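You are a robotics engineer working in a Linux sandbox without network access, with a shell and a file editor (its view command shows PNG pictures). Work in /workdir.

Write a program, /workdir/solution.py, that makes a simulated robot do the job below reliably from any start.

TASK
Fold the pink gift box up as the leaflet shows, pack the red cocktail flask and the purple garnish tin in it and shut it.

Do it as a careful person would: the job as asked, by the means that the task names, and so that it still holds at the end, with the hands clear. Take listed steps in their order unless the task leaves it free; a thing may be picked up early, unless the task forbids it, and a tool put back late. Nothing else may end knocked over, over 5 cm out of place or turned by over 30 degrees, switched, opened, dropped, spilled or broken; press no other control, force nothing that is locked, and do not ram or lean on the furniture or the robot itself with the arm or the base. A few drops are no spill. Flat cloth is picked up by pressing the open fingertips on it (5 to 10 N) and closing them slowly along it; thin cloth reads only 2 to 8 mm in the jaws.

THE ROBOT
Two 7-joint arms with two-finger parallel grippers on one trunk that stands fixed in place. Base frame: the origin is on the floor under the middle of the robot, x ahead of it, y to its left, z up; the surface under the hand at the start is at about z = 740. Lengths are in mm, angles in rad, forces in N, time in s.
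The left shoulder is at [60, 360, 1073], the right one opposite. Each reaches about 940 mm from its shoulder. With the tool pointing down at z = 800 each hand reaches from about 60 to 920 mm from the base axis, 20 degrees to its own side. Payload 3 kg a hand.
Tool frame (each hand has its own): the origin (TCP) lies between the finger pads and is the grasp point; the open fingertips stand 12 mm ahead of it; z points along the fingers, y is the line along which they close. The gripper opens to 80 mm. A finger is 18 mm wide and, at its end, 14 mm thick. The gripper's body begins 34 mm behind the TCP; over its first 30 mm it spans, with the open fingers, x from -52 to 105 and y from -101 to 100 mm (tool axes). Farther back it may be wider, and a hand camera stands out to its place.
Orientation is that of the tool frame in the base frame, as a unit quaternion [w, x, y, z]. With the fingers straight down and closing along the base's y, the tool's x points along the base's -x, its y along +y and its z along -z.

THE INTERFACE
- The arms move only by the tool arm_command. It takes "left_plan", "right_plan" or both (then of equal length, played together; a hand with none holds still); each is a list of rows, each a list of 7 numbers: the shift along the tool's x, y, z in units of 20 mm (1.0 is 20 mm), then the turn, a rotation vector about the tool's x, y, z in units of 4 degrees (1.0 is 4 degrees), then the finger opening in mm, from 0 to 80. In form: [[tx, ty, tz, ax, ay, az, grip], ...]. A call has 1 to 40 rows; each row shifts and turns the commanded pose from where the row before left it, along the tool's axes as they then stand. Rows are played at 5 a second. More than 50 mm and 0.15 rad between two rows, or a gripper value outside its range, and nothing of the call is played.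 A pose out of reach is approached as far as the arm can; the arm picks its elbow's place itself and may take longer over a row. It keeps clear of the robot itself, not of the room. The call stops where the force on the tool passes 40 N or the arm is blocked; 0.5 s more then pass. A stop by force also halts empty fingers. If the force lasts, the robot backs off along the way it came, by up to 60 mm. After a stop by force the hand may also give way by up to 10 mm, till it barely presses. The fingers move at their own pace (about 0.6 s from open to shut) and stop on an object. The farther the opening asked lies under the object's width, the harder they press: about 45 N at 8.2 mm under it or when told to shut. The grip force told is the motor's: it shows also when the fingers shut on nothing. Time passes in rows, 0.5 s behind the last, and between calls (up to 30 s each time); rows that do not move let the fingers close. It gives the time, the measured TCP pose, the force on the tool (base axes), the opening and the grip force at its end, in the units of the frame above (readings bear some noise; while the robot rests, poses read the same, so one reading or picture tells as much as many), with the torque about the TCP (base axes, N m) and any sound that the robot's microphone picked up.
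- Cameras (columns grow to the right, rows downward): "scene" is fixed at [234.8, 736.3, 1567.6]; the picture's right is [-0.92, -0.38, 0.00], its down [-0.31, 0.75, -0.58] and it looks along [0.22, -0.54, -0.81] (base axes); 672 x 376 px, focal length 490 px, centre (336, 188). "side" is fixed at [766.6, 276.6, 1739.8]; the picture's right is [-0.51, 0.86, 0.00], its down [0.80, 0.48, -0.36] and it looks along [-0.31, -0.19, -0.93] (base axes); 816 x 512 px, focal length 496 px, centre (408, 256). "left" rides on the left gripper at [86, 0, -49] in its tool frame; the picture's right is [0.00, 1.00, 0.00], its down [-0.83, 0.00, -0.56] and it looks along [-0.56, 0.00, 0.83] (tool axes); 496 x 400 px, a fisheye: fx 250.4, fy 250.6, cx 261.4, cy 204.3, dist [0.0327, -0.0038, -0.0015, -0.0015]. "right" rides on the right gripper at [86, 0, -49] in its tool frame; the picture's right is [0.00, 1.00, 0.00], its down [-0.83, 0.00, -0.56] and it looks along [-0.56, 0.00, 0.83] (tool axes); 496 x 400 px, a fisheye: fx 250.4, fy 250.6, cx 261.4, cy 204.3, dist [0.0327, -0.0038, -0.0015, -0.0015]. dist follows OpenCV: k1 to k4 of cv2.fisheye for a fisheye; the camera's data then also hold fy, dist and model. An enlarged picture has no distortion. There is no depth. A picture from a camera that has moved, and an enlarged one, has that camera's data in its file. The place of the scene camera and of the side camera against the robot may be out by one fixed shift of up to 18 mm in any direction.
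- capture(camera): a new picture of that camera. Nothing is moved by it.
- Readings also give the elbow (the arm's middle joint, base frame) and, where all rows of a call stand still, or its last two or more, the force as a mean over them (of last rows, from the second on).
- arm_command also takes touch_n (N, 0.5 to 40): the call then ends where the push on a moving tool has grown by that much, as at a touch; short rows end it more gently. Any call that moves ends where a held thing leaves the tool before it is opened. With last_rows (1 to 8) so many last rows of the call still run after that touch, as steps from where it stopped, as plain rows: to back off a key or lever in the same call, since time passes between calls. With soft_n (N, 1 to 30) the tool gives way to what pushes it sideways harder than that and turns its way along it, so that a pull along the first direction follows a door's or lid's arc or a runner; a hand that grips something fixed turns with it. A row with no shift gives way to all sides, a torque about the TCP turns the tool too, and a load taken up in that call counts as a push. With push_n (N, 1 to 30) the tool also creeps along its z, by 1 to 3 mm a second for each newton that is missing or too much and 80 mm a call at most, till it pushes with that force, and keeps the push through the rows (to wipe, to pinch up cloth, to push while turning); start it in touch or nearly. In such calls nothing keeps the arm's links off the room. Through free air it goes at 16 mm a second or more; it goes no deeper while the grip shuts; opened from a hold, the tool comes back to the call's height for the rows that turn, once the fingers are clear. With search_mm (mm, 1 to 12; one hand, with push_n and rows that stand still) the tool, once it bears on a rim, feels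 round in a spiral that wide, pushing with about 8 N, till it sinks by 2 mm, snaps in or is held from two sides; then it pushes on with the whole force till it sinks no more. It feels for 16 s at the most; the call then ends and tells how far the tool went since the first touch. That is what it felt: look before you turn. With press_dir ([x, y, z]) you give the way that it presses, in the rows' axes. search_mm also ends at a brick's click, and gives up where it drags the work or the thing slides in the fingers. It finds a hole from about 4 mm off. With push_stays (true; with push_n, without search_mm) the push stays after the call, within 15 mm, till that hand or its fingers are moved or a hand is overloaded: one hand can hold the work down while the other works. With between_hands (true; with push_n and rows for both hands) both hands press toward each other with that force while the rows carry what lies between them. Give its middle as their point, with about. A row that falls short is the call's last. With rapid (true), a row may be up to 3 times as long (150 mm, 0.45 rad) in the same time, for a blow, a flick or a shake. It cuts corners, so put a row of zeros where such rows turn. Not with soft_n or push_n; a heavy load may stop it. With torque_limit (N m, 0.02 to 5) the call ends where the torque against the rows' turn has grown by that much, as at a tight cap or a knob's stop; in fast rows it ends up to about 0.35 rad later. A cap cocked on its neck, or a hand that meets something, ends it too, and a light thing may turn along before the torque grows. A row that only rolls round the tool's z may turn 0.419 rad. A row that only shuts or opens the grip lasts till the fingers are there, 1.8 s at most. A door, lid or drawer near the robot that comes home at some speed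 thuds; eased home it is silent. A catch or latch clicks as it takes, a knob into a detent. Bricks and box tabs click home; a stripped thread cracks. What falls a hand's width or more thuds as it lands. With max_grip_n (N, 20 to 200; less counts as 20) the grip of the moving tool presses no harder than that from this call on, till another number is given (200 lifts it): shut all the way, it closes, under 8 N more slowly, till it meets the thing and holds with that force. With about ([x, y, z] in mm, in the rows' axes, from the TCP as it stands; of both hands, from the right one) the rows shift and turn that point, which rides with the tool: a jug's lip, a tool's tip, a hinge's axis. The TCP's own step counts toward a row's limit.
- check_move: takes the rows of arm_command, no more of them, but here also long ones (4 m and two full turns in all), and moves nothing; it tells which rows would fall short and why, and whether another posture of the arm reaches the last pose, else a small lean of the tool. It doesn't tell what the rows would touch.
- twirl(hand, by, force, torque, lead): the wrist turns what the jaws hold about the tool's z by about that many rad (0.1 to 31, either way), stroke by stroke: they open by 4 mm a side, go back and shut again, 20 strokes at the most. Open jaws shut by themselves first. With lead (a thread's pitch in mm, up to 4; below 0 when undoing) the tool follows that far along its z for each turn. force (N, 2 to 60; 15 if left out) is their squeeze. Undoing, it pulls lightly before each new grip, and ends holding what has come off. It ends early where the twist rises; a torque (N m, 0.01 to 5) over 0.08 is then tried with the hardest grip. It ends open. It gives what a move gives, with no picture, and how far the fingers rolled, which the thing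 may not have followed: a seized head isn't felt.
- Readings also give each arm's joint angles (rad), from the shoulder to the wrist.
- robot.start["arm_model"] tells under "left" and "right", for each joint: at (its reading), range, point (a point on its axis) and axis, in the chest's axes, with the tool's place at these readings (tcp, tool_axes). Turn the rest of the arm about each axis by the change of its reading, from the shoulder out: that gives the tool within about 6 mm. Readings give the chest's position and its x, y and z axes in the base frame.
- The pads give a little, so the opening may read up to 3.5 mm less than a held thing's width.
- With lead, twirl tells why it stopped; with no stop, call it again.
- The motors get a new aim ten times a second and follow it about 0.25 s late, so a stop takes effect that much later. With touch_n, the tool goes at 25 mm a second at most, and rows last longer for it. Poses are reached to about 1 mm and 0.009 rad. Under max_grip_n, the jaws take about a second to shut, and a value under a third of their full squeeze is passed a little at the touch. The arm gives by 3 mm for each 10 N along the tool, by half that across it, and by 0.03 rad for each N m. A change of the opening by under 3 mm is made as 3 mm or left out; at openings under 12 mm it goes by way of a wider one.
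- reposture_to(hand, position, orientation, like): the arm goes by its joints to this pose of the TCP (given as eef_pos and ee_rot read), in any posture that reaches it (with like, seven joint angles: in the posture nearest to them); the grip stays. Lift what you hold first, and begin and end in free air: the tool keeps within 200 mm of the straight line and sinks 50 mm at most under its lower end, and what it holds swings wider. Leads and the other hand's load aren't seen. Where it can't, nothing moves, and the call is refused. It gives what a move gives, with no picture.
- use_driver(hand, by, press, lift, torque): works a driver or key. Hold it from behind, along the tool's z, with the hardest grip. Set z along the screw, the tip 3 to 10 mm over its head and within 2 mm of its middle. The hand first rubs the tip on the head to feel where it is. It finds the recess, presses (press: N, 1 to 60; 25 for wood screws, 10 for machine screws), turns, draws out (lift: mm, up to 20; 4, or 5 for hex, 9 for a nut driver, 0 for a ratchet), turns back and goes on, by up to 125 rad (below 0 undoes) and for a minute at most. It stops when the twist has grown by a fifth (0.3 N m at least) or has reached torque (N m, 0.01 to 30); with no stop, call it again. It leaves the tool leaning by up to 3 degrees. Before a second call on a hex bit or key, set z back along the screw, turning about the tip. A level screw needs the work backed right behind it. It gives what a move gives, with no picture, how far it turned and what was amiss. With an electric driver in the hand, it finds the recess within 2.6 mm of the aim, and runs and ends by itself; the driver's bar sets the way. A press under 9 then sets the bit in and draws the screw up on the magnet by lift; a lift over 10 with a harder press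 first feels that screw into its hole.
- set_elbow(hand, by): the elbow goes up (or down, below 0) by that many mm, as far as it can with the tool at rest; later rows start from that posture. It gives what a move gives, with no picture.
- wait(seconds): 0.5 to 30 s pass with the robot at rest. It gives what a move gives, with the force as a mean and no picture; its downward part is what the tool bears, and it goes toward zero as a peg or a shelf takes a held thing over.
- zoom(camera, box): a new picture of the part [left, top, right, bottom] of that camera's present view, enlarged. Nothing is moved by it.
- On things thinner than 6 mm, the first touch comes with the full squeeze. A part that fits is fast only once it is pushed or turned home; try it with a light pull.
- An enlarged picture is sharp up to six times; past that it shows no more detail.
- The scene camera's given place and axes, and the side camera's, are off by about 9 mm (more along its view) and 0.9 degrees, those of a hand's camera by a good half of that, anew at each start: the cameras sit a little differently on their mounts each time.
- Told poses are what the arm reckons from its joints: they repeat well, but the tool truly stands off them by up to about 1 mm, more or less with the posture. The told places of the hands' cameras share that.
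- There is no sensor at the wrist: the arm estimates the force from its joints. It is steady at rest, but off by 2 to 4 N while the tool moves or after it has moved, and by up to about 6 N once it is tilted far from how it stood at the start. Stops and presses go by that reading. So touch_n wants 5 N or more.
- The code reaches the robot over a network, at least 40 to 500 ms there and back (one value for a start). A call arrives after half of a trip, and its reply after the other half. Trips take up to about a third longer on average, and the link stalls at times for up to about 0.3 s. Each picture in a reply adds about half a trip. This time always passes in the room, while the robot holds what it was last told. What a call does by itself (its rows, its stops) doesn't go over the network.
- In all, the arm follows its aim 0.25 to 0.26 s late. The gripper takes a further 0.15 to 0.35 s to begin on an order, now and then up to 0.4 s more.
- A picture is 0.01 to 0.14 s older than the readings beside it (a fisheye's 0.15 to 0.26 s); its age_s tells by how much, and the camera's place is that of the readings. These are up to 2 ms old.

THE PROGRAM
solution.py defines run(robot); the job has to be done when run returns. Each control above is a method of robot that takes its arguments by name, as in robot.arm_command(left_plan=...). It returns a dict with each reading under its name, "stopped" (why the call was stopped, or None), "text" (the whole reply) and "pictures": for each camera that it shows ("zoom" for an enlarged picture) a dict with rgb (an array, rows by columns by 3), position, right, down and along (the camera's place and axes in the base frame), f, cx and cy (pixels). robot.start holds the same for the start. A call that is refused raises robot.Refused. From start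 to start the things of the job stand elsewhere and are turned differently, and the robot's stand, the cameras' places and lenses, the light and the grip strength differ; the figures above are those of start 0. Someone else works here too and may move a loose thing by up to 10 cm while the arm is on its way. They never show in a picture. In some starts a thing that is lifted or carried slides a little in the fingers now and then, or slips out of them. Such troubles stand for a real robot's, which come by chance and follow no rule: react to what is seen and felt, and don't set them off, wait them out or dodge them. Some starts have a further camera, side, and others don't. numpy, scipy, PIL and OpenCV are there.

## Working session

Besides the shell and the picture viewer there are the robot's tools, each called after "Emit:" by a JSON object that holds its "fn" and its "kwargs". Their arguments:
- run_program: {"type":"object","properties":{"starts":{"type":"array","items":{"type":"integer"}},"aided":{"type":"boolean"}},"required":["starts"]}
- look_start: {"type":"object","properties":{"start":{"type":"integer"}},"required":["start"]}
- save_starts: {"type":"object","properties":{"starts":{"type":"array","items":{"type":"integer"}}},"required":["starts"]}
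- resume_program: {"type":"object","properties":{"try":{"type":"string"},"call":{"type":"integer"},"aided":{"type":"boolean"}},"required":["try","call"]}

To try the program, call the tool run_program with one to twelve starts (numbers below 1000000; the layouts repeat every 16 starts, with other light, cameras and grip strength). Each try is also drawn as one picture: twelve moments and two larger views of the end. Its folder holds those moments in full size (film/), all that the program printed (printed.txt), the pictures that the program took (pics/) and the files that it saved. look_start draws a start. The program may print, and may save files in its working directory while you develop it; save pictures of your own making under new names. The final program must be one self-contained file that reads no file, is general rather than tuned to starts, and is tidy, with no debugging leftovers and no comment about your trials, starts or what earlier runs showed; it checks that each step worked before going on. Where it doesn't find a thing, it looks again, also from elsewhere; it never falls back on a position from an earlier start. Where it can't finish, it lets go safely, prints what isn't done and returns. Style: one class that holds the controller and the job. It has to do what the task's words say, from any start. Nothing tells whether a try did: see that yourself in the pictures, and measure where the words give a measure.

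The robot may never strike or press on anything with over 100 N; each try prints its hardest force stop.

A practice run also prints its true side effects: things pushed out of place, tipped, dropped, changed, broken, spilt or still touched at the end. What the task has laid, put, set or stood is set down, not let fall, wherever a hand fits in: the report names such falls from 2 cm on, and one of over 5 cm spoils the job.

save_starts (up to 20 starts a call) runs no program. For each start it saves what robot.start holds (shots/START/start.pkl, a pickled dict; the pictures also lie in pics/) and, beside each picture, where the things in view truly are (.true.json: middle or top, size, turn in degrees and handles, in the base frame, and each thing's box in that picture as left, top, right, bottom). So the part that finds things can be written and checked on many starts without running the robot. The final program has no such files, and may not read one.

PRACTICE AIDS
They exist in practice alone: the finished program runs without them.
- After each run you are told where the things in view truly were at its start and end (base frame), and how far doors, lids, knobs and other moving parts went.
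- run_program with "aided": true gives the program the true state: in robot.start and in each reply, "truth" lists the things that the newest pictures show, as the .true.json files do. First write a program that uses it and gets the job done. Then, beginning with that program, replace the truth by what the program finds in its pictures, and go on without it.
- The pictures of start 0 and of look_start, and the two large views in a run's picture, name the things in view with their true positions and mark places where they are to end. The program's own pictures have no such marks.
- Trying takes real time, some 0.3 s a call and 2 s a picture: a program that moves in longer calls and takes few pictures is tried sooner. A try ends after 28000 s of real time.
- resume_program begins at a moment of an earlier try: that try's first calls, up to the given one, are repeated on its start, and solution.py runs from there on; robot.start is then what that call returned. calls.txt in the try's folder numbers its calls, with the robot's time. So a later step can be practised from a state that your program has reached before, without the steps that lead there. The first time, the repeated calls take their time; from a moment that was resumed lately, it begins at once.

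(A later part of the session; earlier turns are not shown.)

```bash
cd /workdir; ls; ls dev runs
```

```text
dev
pics
runs
shots
solution.py
start0
dev:
a.png
b.png
c.png
e1.py
e10.py
e11.py
e12.py
e13.py
e14.py
e15.py
e16.py
e17.py
e18.py
e19.py
e2.py
e3.py
e4.py
e5.py
e6.py
e7.py
e8.py
e9.py
geo.py
last.sh
lib.py
m_left.png
m_right.png
m_scene.png
m_side.png
mk.sh
mock.py
mont.py
p1.py
p2.py
p3.py
p4.py
p5.py
p6.py
p7.py
rect.py
top.py

runs:
002_start6
003_start5
004_start5
005_start5
006_start5
007_start5
008_start5
009_start5
010_start5
011_start5
012_start5
013_start5
014_start5
015_start10
016_start10
017_start10
018_start10
019_start10
020_start10
021_start10
022_start10
023_start10
024_start10
025_start10
026_start10
027_start10
028_start10
029_start10
030_start10
031_start10
032_start10
033_start10
034_start10
035_start10
036_start10
```

```bash
cd /workdir; cat dev/lib.py dev/p2.py dev/p3.py dev/p4.py; cat dev/mk.sh
```

```text
import numpy as np, cv2, time
_LOG=[]
def print(*a):
    with open('log.txt','a') as f: f.write(' '.join(str(x) for x in a)+'\n')
from scipy.spatial.transform import Rotation as Rot
np.set_printoptions(precision=1, suppress=True, linewidth=200)
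def rz(a): return Rot.from_euler('z',a,degrees=True).as_matrix()
def rax(ax,a): ax=np.array(ax,float); return Rot.from_rotvec(ax/np.linalg.norm(ax)*np.radians(a)).as_matrix()
DOWN=np.diag([-1.,1,-1])
def quat2R(q): return Rot.from_quat([q[1],q[2],q[3],q[0]]).as_matrix()
def R2quat(R): q=Rot.from_matrix(R).as_quat(); return [q[3],q[0],q[1],q[2]]
def frame(z,y):
    z=np.array(z,float); z/=np.linalg.norm(z); y=np.array(y,float); y-=z*(y@z); y/=np.linalg.norm(y)
    return np.column_stack([np.cross(y,z),y,z])
class Dev:
    def __init__(s,robot):
        s.r=robot; s.last=robot.start; s.T={}; s.upd(robot.start)
        s.cmd={h:s.pose(h) for h in ('left','right')}
        s.grip={h:float(min(80,max(0,s.last[h+'_gripper_width']))) for h in ('left','right')}
    def upd(s,r):
        if 'left_eef_pos' in r: s.last=r
        t=r.get('truth')
        if t:
            if isinstance(t,dict): t=t['things']
            s.fresh={x['name'].replace('pink gift box ','') for x in t}
            for x in t: s.T[x['name'].replace('pink gift box ','')]=x
        return r
    def pose(s,h): return np.array(s.last[h+'_eef_pos'],float),quat2R(s.last[h+'_ee_rot'])
    def force(s,h): return np.array(s.last.get(h+'_mean force',s.last[h+'_ft_force']))
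    def interp(s,a,b,step,turn):
        rv=Rot.from_matrix(a[1].T@b[1]).as_rotvec()
        n=max(1,int(np.ceil(max(np.linalg.norm(b[0]-a[0])/step,np.linalg.norm(rv)/turn)-1e-9)))
        return [(a[0]+(b[0]-a[0])*k/n,a[1]@Rot.from_rotvec(rv*k/n).as_matrix()) for k in range(1,n+1)]
    def rows(s,h,way,step=40,turn=.13,grip=None):
        if grip is not None: s.grip[h]=grip
        cur=s.cmd[h]; out=[]
        for w in way:
            if len(w)>2: s.grip[h]=w[2]
            for q in s.interp(cur,(np.array(w[0],float),w[1]),step,turn):
                out.append([*(cur[1].T@(q[0]-cur[0])/20),*(Rot.from_matrix(cur[1].T@q[1]).as_rotvec()/np.radians(4)),s.grip[h]]); cur=q
        s.cmd[h]=cur
        return [[float(v) for v in r] for r in out]
    def go(s,left=None,right=None,step=40,turn=.13,still=0,**kw):
        P={h:s.rows(h,w,step,turn) for h,w in (('left',left),('right',right)) if w is not None}
        n=max(len(p) for p in P.values())+still
        for h in P: P[h]+=[[0,0,0,0,0,0,s.grip[h]]]*(n-len(P[h]))
        for i in range(0,n,40):
            r=s.upd(s.r.arm_command(**{h+'_plan':p[i:i+40] for h,p in P.items()},**kw))
            if r['stopped']:
                print('  STOP',r['stopped'])
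                for h in P: s.cmd[h]=s.pose(h)
                break
        s.notes(r)
        for h in P:
            e=np.linalg.norm(s.cmd[h][0]-s.pose(h)[0]); a=Rot.from_matrix(s.cmd[h][1].T@s.pose(h)[1]).magnitude()
            if e>16 or a>.1 or 'push_n' in kw:
                if 'push_n' not in kw: print('  SHORT',h,round(e,1),round(a,2))
                s.cmd[h]=s.pose(h)
        return r
    def notes(s,r):
        for l in r['text'].split('\n'):
            if not l.startswith(('clock','left_','right_','chest','left joints','right joints','stops so far','stopped in','hardest')): print('  NOTE',l)
    def mv(s,h,way,**kw): return s.go(**{h:way},**kw)
    def cap(s,c): return s.upd(s.r.capture(camera=c))['pictures'][c]
    def zoom(s,c,box): return s.upd(s.r.zoom(camera=c,box=[int(b) for b in box]))['pictures']['zoom']
    def setbox(s):
        b=s.T['pink gift box']; s.c=np.array([*b['centre'][:2],740.]); yaw=b['yaw']-90
        s.B=rz(yaw); s.yaw=yaw
    def W(s,u,v,z): return s.c+s.B@np.array([u,v,z],float)
    def L(s,p): return s.B.T@(np.array(p)-s.c)
    def angles(s):
        return ' '.join(f"{''.join(w[0] for w in n.split())}={t['now']:.0f}" for n,t in sorted(s.T.items()) if 'now' in t)
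    def st(s,tag=''):
        o=f"[{s.last['clock']:.0f}] {tag}"
        for h in ('left','right'):
            o+=f" | {h[0]} {s.L(s.pose(h)[0])} err{s.B.T@(s.pose(h)[0]-s.cmd[h][0])} F{s.B.T@s.force(h)} g{s.last[h+'_gripper_width']:.1f}"
        print(o)
def project(pic,P):
    d=np.atleast_2d(P)-pic['position']; x,y,z=d@pic['right'],d@pic['down'],d@pic['along']
    if pic.get('model')=='fisheye':
        r=np.hypot(x,y); th=np.arctan2(r,z); k=pic['dist']
        td=th*(1+k[0]*th**2+k[1]*th**4+k[2]*th**6+k[3]*th**8)/np.maximum(r,1e-9)
        return np.stack([pic['cx']+pic['f']*x*td,pic['cy']+pic['fy']*y*td],-1)
    return np.stack([pic['cx']+pic['f']*x/z,pic['cy']+pic['f']*y/z],-1)
UP=np.array([0,0,1.])
def tipose(d,P,n,tilt,yoff,cam,zoff=12):
    # tool pose with its point (0,yoff,zoff) [y measured along n] at box point P; tilt>0 raises the finger on the +n side
    n=d.B@np.array([n[0],n[1],0.]); t=np.radians(tilt)
    y=n*np.cos(t)+UP*np.sin(t); z=-UP*np.cos(t)+n*np.sin(t)
    R=frame(z,y)
    if R[:,0]@(d.B@np.array([cam[0],cam[1],0.]))<0: R=R@rz(180)
    return d.W(*P)-y*yoff-z*zoff,R
def sync(d,h): d.cmd[h]=d.pose(h)
def boxs(d): b=d.T['pink gift box']; return f"box {b['centre']} {b['yaw']} {b['tilt']}"
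PIV={'pink gift box':((0,0),[]),'left side':((0,-76.5),[]),'right side':((0,76.5),[]),'front wall':((81.5,0),[]),'back wall':((-81.5,0),[]),
 'lid':((-134.5,0),['back wall']),'lid flap':((-287.5,0),['back wall','lid']),'wall top':((134.5,0),['front wall']),'inner wall':((141.3,0),['front wall','wall top'])}
def fitbox(d):
    A=[];Bq=[]
    for n,(p,par) in PIV.items():
        if n in d.fresh and all(abs(d.T.get(q,{'now':0})['now'])<4 for q in par):
            A.append(p); Bq.append(d.T[n].get('pivot',d.T[n]['centre'])[:2])
    A=np.array(A,float);Bq=np.array(Bq,float)
    if len(A)<3: d.setbox(); return
    a=A-A.mean(0);b=Bq-Bq.mean(0)
    d.yaw=np.degrees(np.arctan2((a[:,0]*b[:,1]-a[:,1]*b[:,0]).sum(),(a*b).sum())); d.B=rz(d.yaw)
    d.c=np.array([*(Bq.mean(0)-d.B[:2,:2]@A.mean(0)),740.])
def tool(d,P,az,lu=0,lv=0,tip=(0,0,12)):
    # camera toward box azimuth az; wrist leans toward +u by lu, toward +v by lv
    R=d.B@rax([1,0,0],-lv)@rax([0,1,0],lu)@rz(az+180)@DOWN
    return d.W(*P)-R@np.array(tip,float),R
def low(d,P,az,lu=0,lv=0):
    # pose whose lowest fingertip corner is at P
    R=tool(d,P,az,lu,lv)[1]
    return tool(d,P,az,lu,lv,(-8.8*np.sign(R[2,0]) if abs(R[2,0])>.05 else 0,0,12))
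def check(d,left=None,right=None):
    cmd,g=dict(d.cmd),dict(d.grip)
    P={h:d.rows(h,w,1e4,1.5) for h,w in (('left',left),('right',right)) if w is not None}
    d.cmd,d.grip=cmd,g
    n=max(len(p) for p in P.values())
    r=d.r.check_move(**{h+'_plan':p+[[0,0,0,0,0,0,p[-1][6]]]*(n-len(p)) for h,p in P.items()})
    return [k+': '+str(v) for k,v in r.items() if 'short' in k]
def rep(d,tag):
    fitbox(d); print(f"[{d.last['clock']:.0f}]",tag,d.angles(),'| box',d.c[:2],round(d.yaw,1),d.T['pink gift box']['tilt'],d.T['pink gift box']['centre'][2])
def hold(d,h,P,az,lu=0,force=25,w=80):
    d.mv(h,[(*low(d,(*P,110),az,lu),w),low(d,(*P,8),az,lu)])
    d.mv(h,[low(d,(*P,0),az,lu)],step=2)
    R=d.cmd[h][1]
    d.go(**{h:[]},still=6,push_n=force,push_stays=True,press_dir=[float(x) for x in R.T@-UP]); d.st('hold'); rep(d,'held')
def leave(d,h,dz=120,grip=None):
    if grip is not None: d.grip[h]=grip; d.go(**{h:[]},still=2)
    p,R=d.cmd[h]; d.mv(h,[(p+UP*dz,R)],still=1); sync(d,h)
def prise(d,h,name,H,n,L,az,tops,over=3.5,spiral=3,lu=0,lv=0,zt=None):
    H=np.array([*H,0.]); N=np.array([*n,0.]); R=tool(d,H,az,lu,lv)[1]; m=R.T@d.B@N
    tip=(-8.8*np.sign(m[0]),0,12) if abs(m[0])>abs(m[1]) else (-8.8*np.sign(R[2,0])*(abs(R[2,0])>.05),-14.3*np.sign(m[1]),12)
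    def at(r,z): return tool(d,H+N*r+UP*z,az,lu,lv,tip)
    d.mv(h,[(*at(L+6,100),0),at(L+6,10)],still=1); sync(d,h)
    d.mv(h,[at(L+6,-1),at(L-over,-0.5)],step=3); d.st('edge')
    zt=zt or .68*L; way=[]
    for a in (7,14,21,28,35,42):
        t=np.radians(a); r=L-over-spiral*a/42
        way.append(at(r*np.cos(t)+1.*np.sin(t),min(zt,1.5+r*np.sin(t)-1.*np.cos(t))))
    def face(a):
        t=np.radians(a); return at(L*np.cos(t)+1.4*np.sin(t) if a<90 else (zt-1.5)/np.tan(t)+1.4/np.sin(t),zt)
    for top in tops:
        d.mv(h,way+[face(top)],step=10); d.st('arc'); rep(d,f'{name} at {top}'); way=[]
        d.mv(h,[face(top-35)],step=10); rep(d,'  back')
    leave(d,h,80); rep(d,'  rest')
def pinch(d,h,H,n,a,az,r=35,lu=0,grip=200):
    pass
def pinchpose(d,H,n,a,az,r,lu=0):
    # tool astride a wall that stands at angle a on the crease H, TCP r from the crease
    t=np.radians(a); P=np.array([*H,1.5])+r*(np.array([*n,0])*np.cos(t)+UP*np.sin(t))
    return tool(d,P,az,lu+(90-a)*n[0],(90-a)*n[1],(0,0,0))
def shut(d,h,w=0,**kw):
    d.grip[h]=w; d.go(**{h:[]},still=2,**kw); return d.last[h+'_gripper_width']
def carry(d,h,c,yaw):
    p,R=d.cmd[h]; c=np.array([*c,740.]); way=[]
    for k in np.linspace(0,1,9)[1:]:
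        Q=rz((yaw-d.yaw)*k); way.append((d.c+(c-d.c)*k+Q@(p-d.c),Q@R))
    d.mv(h,way,step=15,turn=.06,still=1)
def ear(d,h,name,su,sv,tops,az0,a0=0,r=36,z=44):
    H=np.array([78.2*su,76.5*sv,z])
    def at(a):
        t=np.radians(a); return tool(d,H+r*np.array([su*np.cos(t),-sv*np.sin(t),0]),az0-su*sv*a,tip=(0,0,0))
    p,R=at(a0); d.mv(h,[(p+UP*70,R,30),(p,R)],still=1)
    for top in tops:
        w=shut(d,h); rep(d,f'pinched {w}') if 0 else 0
        d.mv(h,[at(a) for a in np.linspace(a0,top,int(abs(top-a0)/7)+2)[1:]],still=1); b=d.T[name]['now']
        shut(d,h,45); print(name,'w',w,'top',top,'got',b,'rest',d.T[name]['now'],boxs(d)); a0=top
    leave(d,h,70); rep(d,'ear done')
def prise(d,h,name,H,n,L,az,tops,over=5.5,w=60,lift=7,sw=3.,first=1,zt=None,fine=False,slide=0):
    fitbox(d); H=np.array([*H,0.]); N=np.array([*n,0.]); E=np.cross(N,UP)*first; R0=tool(d,H,az)[1]
    sx=-np.sign(R0[:,0]@d.B@N); sy=np.sign(R0[:,1]@d.B@E); s=w/2+7
    def at(which,r,z,roll,yaw):
        # which=+1 lifting finger, -1 taking finger; roll raises the lifting finger, yaw puts it ahead
        R=rax(d.B@np.cross(E,-N),yaw)@rax(d.B@np.cross(E,UP),roll)@R0
        return d.W(*(H+N*r+UP*z+E*s*which))-R@np.array([8.8*sx,s*sy*which,12]),R
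    def where(which):
        p,R=d.pose(h); q=d.L(p+R@np.array([8.8*sx,s*sy*which,12]))-H; return np.array([q@N,q[2]])
    d.mv(h,[(*at(1,L+4,90,-1,sw),w),at(1,L+4,5,-1,sw)],still=1); sync(d,h)
    d.mv(h,[at(1,L+4,-1.5,-1,sw)],step=1.3); z0=where(1)[1]; F=d.B.T@d.force(h)
    d.mv(h,[at(1,L+4,z0+.3,-1,sw)]+[at(1,r,z0+.3,-1,sw) for r in np.arange(L+3,L-over-.1,-1)]); print(name,'table',round(z0,1),F,'edge',where(1),d.B.T@d.force(h))
    roll=np.degrees(np.arcsin((lift-1)/(2*s))); r1=np.sqrt(L*L-lift*lift)-over
    way=[at(1,L-over,z0+lift/2,roll/2-.5,sw),at(1,r1,z0+lift,roll,sw),at(1,r1,z0+lift,roll,0),at(-1,r1,z0+1.5,roll,-sw)]
    zt=zt or .66*L; gap=lift-1
    for a in (17,25,33,41,49):
        t=np.radians(a); way.append(at(-1,(L-over)*np.cos(t),min(zt,L*np.sin(t)-gap),roll*(49-a)/40,-sw*(49-a)/40))
    def face(a):
        t=np.radians(a); return at(-1,L*np.cos(t)+1.4*np.sin(t) if a<90 else (zt-1.5)/np.tan(t)+1.4/np.sin(t),zt,0,0)
    if fine:
        for q in way: d.mv(h,[q]); print('   ',d.T[name]['now'],where(1),where(-1),d.B.T@d.force(h),d.T['pink gift box']['centre'])
        way=[]
    else: d.mv(h,way); print('   ',d.T[name]['now'],where(1),where(-1),d.B.T@d.force(h),d.T['pink gift box']['centre'])
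    if d.T[name]['now']<20: raise Fail('prise')
    def over_(a,r=L-11,du=0):
        t=np.radians(a); p,R=at(-1,r*np.cos(t)+1.4*np.sin(t),1.5+r*np.sin(t)-1.4*np.cos(t),0,0); return p+d.B@E*du,R
    if tops:
        top,dw=tops; way=[face(min(top,90))]+[over_(a,du=slide*min(1,(a-90)/20)) for a in np.arange(100,top+1,5)]
        d.mv(h,way,step=8); a=d.T[name]['now']; F=d.B.T@d.force(h); wait(d,dw)
        d.mv(h,[over_(a,du=slide) for a in np.arange(top,95,-15)]+[(face(.75*top-30)[0]+d.B@E*slide,face(90)[1])],step=12); print('   top',top,'got',a,F,'rest',d.T[name]['now'],boxs(d))
        leave(d,h,60); rep(d,'  rest')
    return d.T[name]['now']
def press(d,h,want,zero,first):
    # want: force on the tool (box axes)
    p,R=d.cmd[h]; sh=np.array([60,360 if h=='left' else -360,0])-p; sh[2]=0; sh/=np.linalg.norm(sh)
    d.mv(h,[(p-UP*first+sh*first*.4,R)],step=1.2,still=1)
    for k in range(4):
        F=d.force(h)-zero; e=d.B@np.array(want)-F; print('   press',d.B.T@F,d.B.T@(d.pose(h)[0]-d.cmd[h][0]),d.T['pink gift box']['centre'])
        if np.abs(e).max()<2.5: break
        p,R=d.cmd[h]; d.mv(h,[(p-e*.35+sh*e[2]*.14,R)],step=1.2,still=1)
def hold(d,h,P,az,lu=0,want=(0,0,26),w=80):
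    d.mv(h,[(*low(d,(*P,110),az,lu),w),low(d,(*P,8),az,lu)],still=1); zero=d.force(h)
    d.mv(h,[low(d,(*P,2.5),az,lu)],step=1.4)
    press(d,h,want,zero,7); rep(d,'held')
def clamp(d,h,u,az,lu,want,a0):
    H=(u,76.5); r=53+2-(46*np.cos(np.radians(lu))-32*abs(np.sin(np.radians(lu))))+12*np.cos(np.radians(lu))
    d.mv(h,[(*pinchpose(d,H,(0,1),90,az,130,lu),70),pinchpose(d,H,(0,1),90,az,r,lu)],still=1); zero=d.force(h)
    print('clamp r',r,shut(d,h),d.last[h+'_finger_force']); rep(d,'clamped')
    press(d,h,want,zero,6); rep(d,'pressed')
class Fail(Exception): pass
_go=Dev.go
def _go2(s,*a,**k):
    r=_go(s,*a,**k)
    if (r['stopped'] and 'touch_n' not in k) or 'out of reach' in r['text']: raise Fail(r['stopped'] or 'short')
    return r
Dev.go=_go2
def wait(d,t): d.upd(d.r.wait(seconds=t))
def press(d,h,N,zero):
    p,R=d.cmd[h]; sh=np.array([60,360 if h=='left' else -360,0])-p; sh[2]=0; way=-UP+.28*sh/np.linalg.norm(sh); dz=6
    for k in range(3):
        d.mv(h,[(p+way*dz,R)],step=1.2,still=1); F=d.force(h)-zero; e=d.pose(h)[0]-d.cmd[h][0]
        print('   press',round(dz,1),d.B.T@F,d.B.T@e,d.T['pink gift box']['centre'])
        if F[2]>N-3: break
        dz+=min(8,(N-F[2])*.5)
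def leave(d,h,dz=120,grip=None):
    if grip is not None: d.grip[h]=grip; d.go(**{h:[]},still=2)
    p,R=d.cmd[h]; d.mv(h,[(d.pose(h)[0],R),(d.pose(h)[0]+UP*dz,R)],still=1)
def hold(d,h,P,az,lu=0,N=25,w=80):
    d.mv(h,[(*low(d,(*P,120),az,lu),w),low(d,(*P,8),az,lu)],still=1); zero=d.force(h)
    d.mv(h,[low(d,(*P,2.5),az,lu)],step=1.4)
    press(d,h,N,zero); rep(d,'held')
def grab(d,h,u,az,lu=0,r=38,sv=1):
    H=(u,76.5*sv); n=(0,sv); a=np.radians(d.T['right side' if sv>0 else 'left side']['now']); w=min(80,53*abs(np.cos(a))+30); off=d.B@np.array([0,sv*53*np.cos(a)/2,0])
    p,R=pinchpose(d,H,n,90,az,r,lu)
    d.mv(h,[(p+off+UP*90,R,w),(p+off,R)],still=1); zero=d.force(h)
    d.mv(h,[(p+off*(1-k/5),R,w*(1-k/5)) for k in range(1,6)],still=2); print('grab',d.last[h+'_gripper_width'],d.last[h+'_finger_force']); rep(d,'grabbed'); return zero
def push_ear(d,h,name,su,sv,az,top=150,dwell=7,z=22):
    fitbox(d); a=np.radians(d.T['right side' if sv>0 else 'left side']['now']); H=np.array([78.2*su,sv*(76.5+35/np.tan(a)),z]); R=tool(d,H,az)[1]
    def at(a,gap=0):
        t=np.radians(a); e=np.array([su*np.cos(t),-sv*np.sin(t),0]); n=np.array([su*np.sin(t),sv*np.cos(t),0]); m=R.T@d.B@n
        return tool(d,H+e*38+n*(1.4+gap+8.8*abs(m[0])+14.3*abs(m[1])),az)
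    p,R=at(0,8); d.mv(h,[(p+UP*70,R,0),(p,R)])
    d.mv(h,[at(a) for a in np.linspace(0,top,13)]); b=d.T[name]['now']; wait(d,dwell)
    d.mv(h,[at(a) for a in np.linspace(top,70,5)]); leave(d,h,70); rep(d,f'{name} got {b}')
#!/bin/bash
cd /workdir; cat dev/lib.py "$@" > solution.py; python3 dev/mock.py 2>&1 | tail -8
```

```bash
cd /workdir; cat dev/p5.py dev/p6.py dev/p7.py
```

```text
SIDE={1:'right side',-1:'left side'}
def grab(d,h,u,az,sv=1,r=47,lu=0,w=34,a=None):
    fitbox(d); a=a or d.T[SIDE[sv]]['now']; t=max(a,56.); ra,rt=np.radians([a,t])
    off=45*np.cos(ra)-45*np.sin(ra)/np.tan(rt)
    H=(u,sv*(76.5+off)); n=(0,sv); p,R=pinchpose(d,H,n,t,az,r,lu)
    d.mv(h,[(p-R[:,2]*40+UP*50,R,w),(p-R[:,2]*35,R),(p,R)],still=1); zero=d.force(h)
    shut(d,h); print('grab',a,d.last[h+'_gripper_width'],d.last[h+'_finger_force'],d.B.T@(d.force(h)-zero),'expect',d.W(0,sv*off,0)[:2]); d.c=d.W(0,sv*off,0); print(boxs(d),d.angles())
    return t,zero
def letgo(d,h,w=30,back=35,up=70):
    shut(d,h,w); p,R=d.cmd[h]; d.mv(h,[(p-R[:,2]*back,R),(p-R[:,2]*back+UP*up,R)])
def swing(d,h,u,az,a0,a1,sv=1,r=47,lu=0):
    d.mv(h,[pinchpose(d,(u,sv*76.5),(0,sv),a,az,r,lu) for a in np.linspace(a0,a1,int(abs(a1-a0)/6)+2)[1:]],still=1)
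def ok(d,**k):
    c=check(d,**k); return '.' if not c else ('A' if 'other arm' in str(c) else 'R')
def sweep(d,h,name,H,n,az,top,dwell,r=42,w=0,tipy=0):
    # closed or half open fingers push a leaning panel over with their side
    fitbox(d); H=np.array([*H,0.]); N=np.array([*n,0.]); sx=-np.sign(tool(d,H,az)[1][:,0]@d.B@N); a0=d.T[name]['now']; L=53
    def at(x,z): return tool(d,H+N*x+UP*z,az,0,0,(8.8*sx,0,12))
    def over(a): t=np.radians(a); return at(r*np.cos(t)+1.4*np.sin(t),1.5+r*np.sin(t)-1.4*np.cos(t))
    x0=L*np.cos(np.radians(a0))+8; z0=min(30,L*np.sin(np.radians(a0))-10)
    d.mv(h,[(*at(x0,90),w),at(x0,z0)])
    d.mv(h,[at(x0-16,z0+2),at(12,36)]+[over(a) for a in np.arange(95,top+1,5)],step=8); a=d.T[name]['now']; F=d.B.T@d.force(h); wait(d,dwell)
    d.mv(h,[over(a) for a in np.arange(top,95,-15)]+[at(25,38),at(30,100)],step=14); print('   top',top,'got',a,F,'rest',d.T[name]['now'],boxs(d))
def travel(d,h,goal,grip=None,z=130,out=200):
    # rise, go round by the hand's own side if the straight way is blocked, come down
    p,R=d.cmd[h]; top=740+z; up=(np.array([*p[:2],max(p[2],top)]),R); g=d.grip[h] if grip is None else grip
    over=(np.array([*goal[0][:2],max(goal[0][2],top)]),goal[1]); s=1 if h=='left' else -1
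    def side(q):
        l=d.L(q[0]); return (d.W(s*max(s*l[0],out),l[1],l[2]),q[1])
    for way in ([up,(*over,g),goal],[up,(*side(up),g),side(over),over,goal]):
        cmd,gr=dict(d.cmd),dict(d.grip); rows=d.rows(h,way,40,.14); d.cmd,d.grip=cmd,gr
        if len(rows)>40: rows=d.rows(h,way,100,.4); d.cmd,d.grip=cmd,gr
        r=d.r.check_move(**{h+'_plan':rows}); bad=[v for k,v in r.items() if 'short' in k]
        if not bad: return d.mv(h,way,turn=.14,still=1)
    raise Fail(f'no way {bad}')
def grab(d,h,u,az,sv=1,r=47,lu=0,w=34,a=None):
    fitbox(d); a=a or d.T[SIDE[sv]]['now']; t=max(a,56.); H=(u,sv*76.5); n=(0,sv)
    p=pinchpose(d,H,n,(2*a+t)/3,az,r,lu)[0]; R=pinchpose(d,H,n,t,az,r,lu)[1]
    travel(d,h,(p-R[:,2]*35,R),w); d.mv(h,[(p,R)],still=1); zero=d.force(h)
    shut(d,h); print('grab',a,d.last[h+'_gripper_width'],d.last[h+'_finger_force'],d.B.T@(d.force(h)-zero),boxs(d))
    return t,zero
def clamp(d,h,u,az,lu=0,r=42):
    t,zero=grab(d,h,u,az,r=r,lu=lu); swing(d,h,u,az,t,90,r=r,lu=lu); swing(d,h,u,az,90,90,r=r-4,lu=lu); rep(d,f'clamped {d.B.T@(d.force(h)-zero)}')
def unclamp(d,h):
    p,R=d.pose(h); d.mv(h,[(p,d.cmd[h][1])]); letgo(d,h,40,35,50)
def push_ear(d,h,su,sv,top=140,dwell=7,z=13,r=40):
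    name=f"{'right' if sv>0 else 'left'} {'front' if su>0 else 'back'} ear"
    fitbox(d); a=np.radians(d.T[SIDE[sv]]['now']+.01); H=np.array([78.2*su,sv*(76.5+z/np.tan(a)),z])
    def at(a,gap=0):
        t=np.radians(a); e=np.array([su*np.cos(t),-sv*np.sin(t),0]); n=np.array([su*np.sin(t),sv*np.cos(t),0]); left=max(0,90-a)*(sv<0)
        az=(0 if su>0 else 180)-su*left; lv=sv*left/90*6; m=tool(d,H,az)[1].T@d.B@n
        return tool(d,H+e*r+n*(1.4+gap+8.8*abs(m[0])+(19 if sv>0 else 15)*abs(m[1])),az,0,lv)
    travel(d,h,at(0,14),0)
    d.mv(h,[at(a) for a in np.linspace(0,top,15)],turn=.145,still=1); rep(d,f'{name} pushed'); wait(d,dwell)
    d.mv(h,[at(a) for a in np.linspace(top,90,5)]+[at(90,14)]); p,R=d.cmd[h]; d.mv(h,[(p+UP*70,R)]); print('   rest',d.T[name]['now'])
def psi(h,R):
    a=np.degrees(np.arctan2(R[1,0]+R[0,1],R[0,0]-R[1,1])); lo=-55 if h=='left' else 55
    return (a-lo)%360+lo
def bad_rows(d,h,way):
    for step,turn in ((40,.14),(100,.3),(200,.6)):
        cmd,gr=dict(d.cmd),dict(d.grip); rows=d.rows(h,way,step,turn); d.cmd,d.grip=cmd,gr
        if len(rows)<=40: break
    r=d.r.check_move(**{h+'_plan':rows}); return [v for k,v in r.items() if 'short' in k]
def travel(d,h,goal,grip=None,z=130,out=200):
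    p,R=d.cmd[h]; top=740+z; up=(np.array([*p[:2],max(p[2],top)]),R); g=d.grip[h] if grip is None else grip
    over=(np.array([*goal[0][:2],max(goal[0][2],top)]),goal[1]); s=1 if h=='left' else -1
    def side(q):
        l=d.L(q[0]); return (d.W(s*max(s*l[0],out),l[1],l[2]),q[1])
    def link(a,b):
        pa,pb=psi(h,a[1]),psi(h,b[1])
        return [((a[0]+b[0])/2,rz((pa+pb)/2+180)@DOWN)] if abs(pa-pb)>100 else []
    why=[]
    for way in ([up]+link(up,over)+[(*over,g),goal],[up,(*side(up),g)]+link(side(up),side(over))+[side(over),over,goal]):
        bad=bad_rows(d,h,way); why+=bad
        if not bad: return d.mv(h,way,turn=.14,still=1)
    raise Fail(f'no way {why}')
def push_ear(d,h,su,sv,top=142,dwell=7,r=40):
    name=f"{'right' if sv>0 else 'left'} {'front' if su>0 else 'back'} ear"; z=23 if sv>0 else 15
    fitbox(d); s=np.radians(d.T[SIDE[sv]]['now']+.01); H=np.array([78.2*su,sv*(76.5+z/np.tan(s)),z])
    def at(a,gap=0):
        t=np.radians(a); e=np.array([su*np.cos(t),-sv*np.sin(t),0]); n=np.array([su*np.sin(t),sv*np.cos(t),0]); left=(90-a)*(sv<0)
        az=(0 if su>0 else 180)-su*left; lv=sv*max(0,left)/90*6; m=tool(d,H,az)[1].T@d.B@n
        return tool(d,H+e*r+n*(1.4+gap+8.8*abs(m[0])+19*abs(m[1])),az,0,lv)
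    travel(d,h,at(0,10+(54-z)*max(0,np.cos(s))),0)
    d.mv(h,[at(a) for a in np.linspace(0,top,19)],turn=.145,still=1); rep(d,f'{name} pushed'); wait(d,dwell)
    d.mv(h,[at(a) for a in np.linspace(top,90,5)]+[at(90,20)]); p,R=d.cmd[h]; d.mv(h,[(p+UP*70,R)]); print('   rest',d.T[name]['now'])
def fr(d): return ' '.join(f"{k}={d.T[n]['now']:.0f}" for k,n in (('fw','front wall'),('wt','wall top'),('iw','inner wall'),('ls','left side'),('rs','right side'),('lfe','left front ear'),('rfe','right front ear')))+' '+boxs(d)
def fpose(d,u,z,lean,y,v=0):
    # fingers close along u; the point y (toward +u) of the fingertips' plane at (u,v,z)
    R=tool(d,(0,0,0),90,lean)[1]; return tool(d,(u,v,z),90,lean,0,(0,y*np.sign(R[:,1]@d.B[:,0]),12))
def lift_strip(d,h='left',g='right',pitch=14):
    fitbox(d); p0,R0=d.cmd[g]; p,R=p0+UP*4,R0; A=d.W(-79,0,0)
    def pit(a): Q=rax(d.B[:,1],-a); return A+Q@(p-A),Q@R
    travel(d,h,fpose(d,225,20,42,40),80)
    d.mv(g,[pit(a) for a in np.linspace(0,pitch,5)],still=1); print('pitched',fr(d),d.T['inner wall']['centre'],d.B.T@d.force(g))
    d.mv(h,[fpose(d,160,20,42,40)],step=15,still=1)
    d.mv(g,[pit(a) for a in np.linspace(pitch,0,5)]+[(p0,R0)],still=1); print('down',fr(d),d.B.T@d.force(g))
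    way=[fpose(d,81.5+r*np.cos(np.radians(a)),1.5+r*np.sin(np.radians(a)),l,40) for a,r,l in ((25,80,42),(37,78,40),(50,76,34),(62,74,26),(75,72,16),(88,72,8),(94,72,6))]
    d.mv(h,way,still=1); print('up',fr(d),d.B.T@d.force(h)); wait(d,5)
    d.mv(h,[fpose(d,100,76,6,40),fpose(d,150,85,10,40),fpose(d,190,130,20,40)]); print('rest',fr(d))
def roll(d,h='left',rho=33):
    fitbox(d)
    def at(f,lean,w=None,gap=0):
        t,l=np.radians([f,lean]); H=np.array([81.5-6.8*np.sin(t/2),54.5+6.8*np.cos(t/2)]); n=np.array([np.cos(t),np.sin(t)]); e=np.array([-np.sin(t),np.cos(t)]); k=np.array([np.cos(l),-np.sin(l)])
        P=H+e*rho+n*(1.4+7.15*abs(n@k))+7.15*k
        w=w or (np.array([83+gap,55])-P)@k
        return (*fpose(d,*P,lean,-w/2),float(w))
    w=55; travel(d,h,fpose(d,178,60,20,-w/2-14.3),w)
    d.mv(h,[fpose(d,u,z,20,-w/2-14.3) for u,z in ((150,66),(120,80),(95,90))]+[at(0,20,w)],step=12,still=1); print(0,fr(d))
    for f,lean,ww,gap in ((30,20,w,0),(60,20,w,0),(80,20,w,0),(100,20,w,0),(115,18,None,4),(130,14,None,1),(145,9,None,0),(160,4,None,0),(172,0,None,0)):
        q=at(f,lean,ww,gap); d.mv(h,[q],step=6,still=3); print(f,round(q[2]),fr(d),d.B.T@d.force(h),d.last[h+'_gripper_width'],d.last[h+'_finger_force'])
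    d.mv(h,[(*fpose(d,78.1,18,0,0),0)],step=6,still=3); print('shut',fr(d),d.B.T@d.force(h),d.last[h+'_gripper_width'],d.last[h+'_finger_force'])
    shut(d,h,40); print('open',fr(d))
def trymv(d,h,way,**k):
    for i in range(4):
        try: return d.mv(h,way,**k)
        except Fail as e:
            if 'left the tool' not in str(e): raise
            way=way[-1:]
def roll(d,h='left'):
    fitbox(d)
    def at(f,lean,w=None,gap=0,rho=28):
        t,l=np.radians([f,lean]); b=np.radians(min(92,.72*f)); H=np.array([81.5-6.8*np.sin(b),54.5+6.8*np.cos(b)]); n=np.array([np.cos(t),np.sin(t)]); e=np.array([-np.sin(t),np.cos(t)]); k=np.array([np.cos(l),-np.sin(l)])
        P=H+e*rho+n*(1.4+14.3*max(0,n@k))
        w=w or (np.array([83+gap,55])-P)@k
        return (*fpose(d,*P,lean,-w/2),float(w))
    w=55; travel(d,h,fpose(d,178,60,20,-w/2-14.3),w)
    d.mv(h,[fpose(d,u,z,20,-w/2-14.3) for u,z in ((150,66),(120,80),(95,90))]+[at(f,20,w,rho=r) for f,r in ((0,36),(20,32),(40,30),(60,28),(80,28),(100,32))],step=12,still=1); print(0,fr(d))
    for f,lean,gap,rho in ((115,16,3,38),(130,12,1,41),(145,7,0,42),(155,3,0,42),(163,0,0,42),(171,0,0,42)):
        q=at(f,lean,None,gap,rho); trymv(d,h,[q],step=6,still=3); print(f,round(q[2]),fr(d),d.B.T@d.force(h),d.last[h+'_gripper_width'],d.last[h+'_finger_force'])
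    trymv(d,h,[(*fpose(d,78.1,14.5,0,0),0)],step=6,still=3); print('shut',fr(d),d.B.T@d.force(h),d.last[h+'_gripper_width'],d.last[h+'_finger_force'])
    shut(d,h,40); print('open',fr(d))
def roll(d,h='left'):
    fitbox(d)
    def at(b,i,rho,lean,w=None,gap=0):
        t,l,b=np.radians([b+i,lean,b]); H=np.array([81.5-6.8*np.sin(b),54.5+6.8*np.cos(b)]); n=np.array([np.cos(t),np.sin(t)]); e=np.array([-np.sin(t),np.cos(t)]); k=np.array([np.cos(l),-np.sin(l)])
        P=H+e*rho+n*1.4+(14.3*k if n@k>.1 else 0)
        w=w or (np.array([83+gap,55])-P)@k
        return (*fpose(d,*P,lean,-w/2),float(w))
    w=55; travel(d,h,fpose(d,178,60,20,-w/2-14.3),w)
    d.mv(h,[fpose(d,u,z,20,-w/2-14.3) for u,z in ((150,66),(120,74),(95,75))]+[at(0,0,14,20,w)],step=12)
    d.mv(h,[at(b,i,r,20,w) for b,i,r in ((15,8,14),(30,10,15),(45,10,19))],step=3,still=1); print(0,fr(d),d.B.T@d.force(h))
    d.mv(h,[at(b,i,r,20,w) for b,i,r in ((58,12,28),(72,12,26),(85,15,32))],step=5,still=1); print(1,fr(d),d.B.T@d.force(h))
    for b,i,rho,lean,gap in ((92,23,38,16,3),(92,38,41,12,1),(92,53,42,7,0),(92,63,42,3,0),(92,71,42,0,0),(90,81,42,0,0)):
        q=at(b,i,rho,lean,None,gap); trymv(d,h,[q],step=6,still=3); print(b+i,round(q[2]),fr(d),d.B.T@d.force(h),d.last[h+'_gripper_width'],d.last[h+'_finger_force'])
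    trymv(d,h,[(*fpose(d,78.1,14.5,0,0),0)],step=6,still=3); print('shut',fr(d),d.B.T@d.force(h),d.last[h+'_gripper_width'],d.last[h+'_finger_force'])
    shut(d,h,40); print('open',fr(d))
def prise(d,h,name,H,n,L,az,top,dwell,over=5.5,w=24,lift=7,sw=3.,first=1,slide=0,w2=None):
    fitbox(d); H=np.array([*H,0.]); N=np.array([*n,0.]); E=np.cross(N,UP)*first; R0=tool(d,H,az)[1]
    sx=-np.sign(R0[:,0]@d.B@N); sy=np.sign(R0[:,1]@d.B@E); s=w/2+7
    def at(which,r,z,roll,yaw):
        R=rax(d.B@np.cross(E,-N),yaw)@rax(d.B@np.cross(E,UP),roll)@R0
        return d.W(*(H+N*r+UP*z+E*s*which))-R@np.array([8.8*sx,s*sy*which,12]),R
    def where(which):
        p,R=d.pose(h); q=d.L(p+R@np.array([8.8*sx,s*sy*which,12]))-H; return np.array([q@N,q[2]])
    travel(d,h,at(1,L+4,6,-1,sw),w); sync(d,h)
    d.mv(h,[at(1,L+4,-1.5,-1,sw)],step=1.3); z0=where(1)[1]; F=d.B.T@d.force(h)
    d.mv(h,[at(1,L+4,z0+.3,-1,sw)]+[at(1,r,z0+.3,-1,sw) for r in np.arange(L+3,L-over-.1,-1)]); print(name,'table',round(z0,1),F,'edge',where(1),d.B.T@d.force(h))
    roll=np.degrees(np.arcsin((lift-1)/(2*s))); r1=np.sqrt(L*L-lift*lift)-over
    way=[at(1,L-over,z0+lift/2,roll/2-.5,sw),at(1,r1,z0+lift,roll,sw),at(1,r1,z0+lift,roll,0),at(-1,r1,z0+1.5,roll,-sw)]
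    zt=.62*L; gap=lift-1
    for a in (17,25,33,41,49):
        t=np.radians(a); way.append(at(-1,(L-over)*np.cos(t),min(zt,L*np.sin(t)-gap),roll*(49-a)/40,-sw*(49-a)/40))
    d.mv(h,way); print('   ',d.T[name]['now'],where(-1),d.B.T@d.force(h),d.T['pink gift box']['centre'])
    if d.T[name]['now']<20: raise Fail('prise')
    w2=w2 or w
    def over_(a,r=L-10):
        t=np.radians(a); k=np.clip((a-55)/40,0,1); ww=w+(w2-w)*k
        p,R=at(-1,r*np.cos(t)+1.4*np.sin(t),1.5+r*np.sin(t)-1.4*np.cos(t),0,0) if a>=90 else at(-1,L*np.cos(t)+1.4,zt+(a-49)/41*(r+1.5-zt),0,0)
        return p+d.B@E*(slide*k+(ww-w)/2),R,float(ww)
    d.mv(h,[over_(a) for a in np.linspace(56,top,int((top-56)/6)+1)],step=12,still=1); a=d.T[name]['now']; F=d.B.T@d.force(h); wait(d,dwell)
    p,R,_=over_(max(90,.5*top)); back=d.B@N*(8+L*max(0,np.cos(np.radians(.52*top))))
    d.mv(h,[over_(a) for a in np.arange(top,95,-15)]+[(p+back,R),(p+back+UP*60,R)],step=14); print('   top',top,'got',a,F,'rest',d.T[name]['now'],boxs(d))
def hold(d,h,P,az,lu=0,N=25,w=80):
    travel(d,h,low(d,(*P,8),az,lu),w); zero=d.force(h)
    d.mv(h,[low(d,(*P,2.5),az,lu)],step=1.4)
    press(d,h,N,zero)
```

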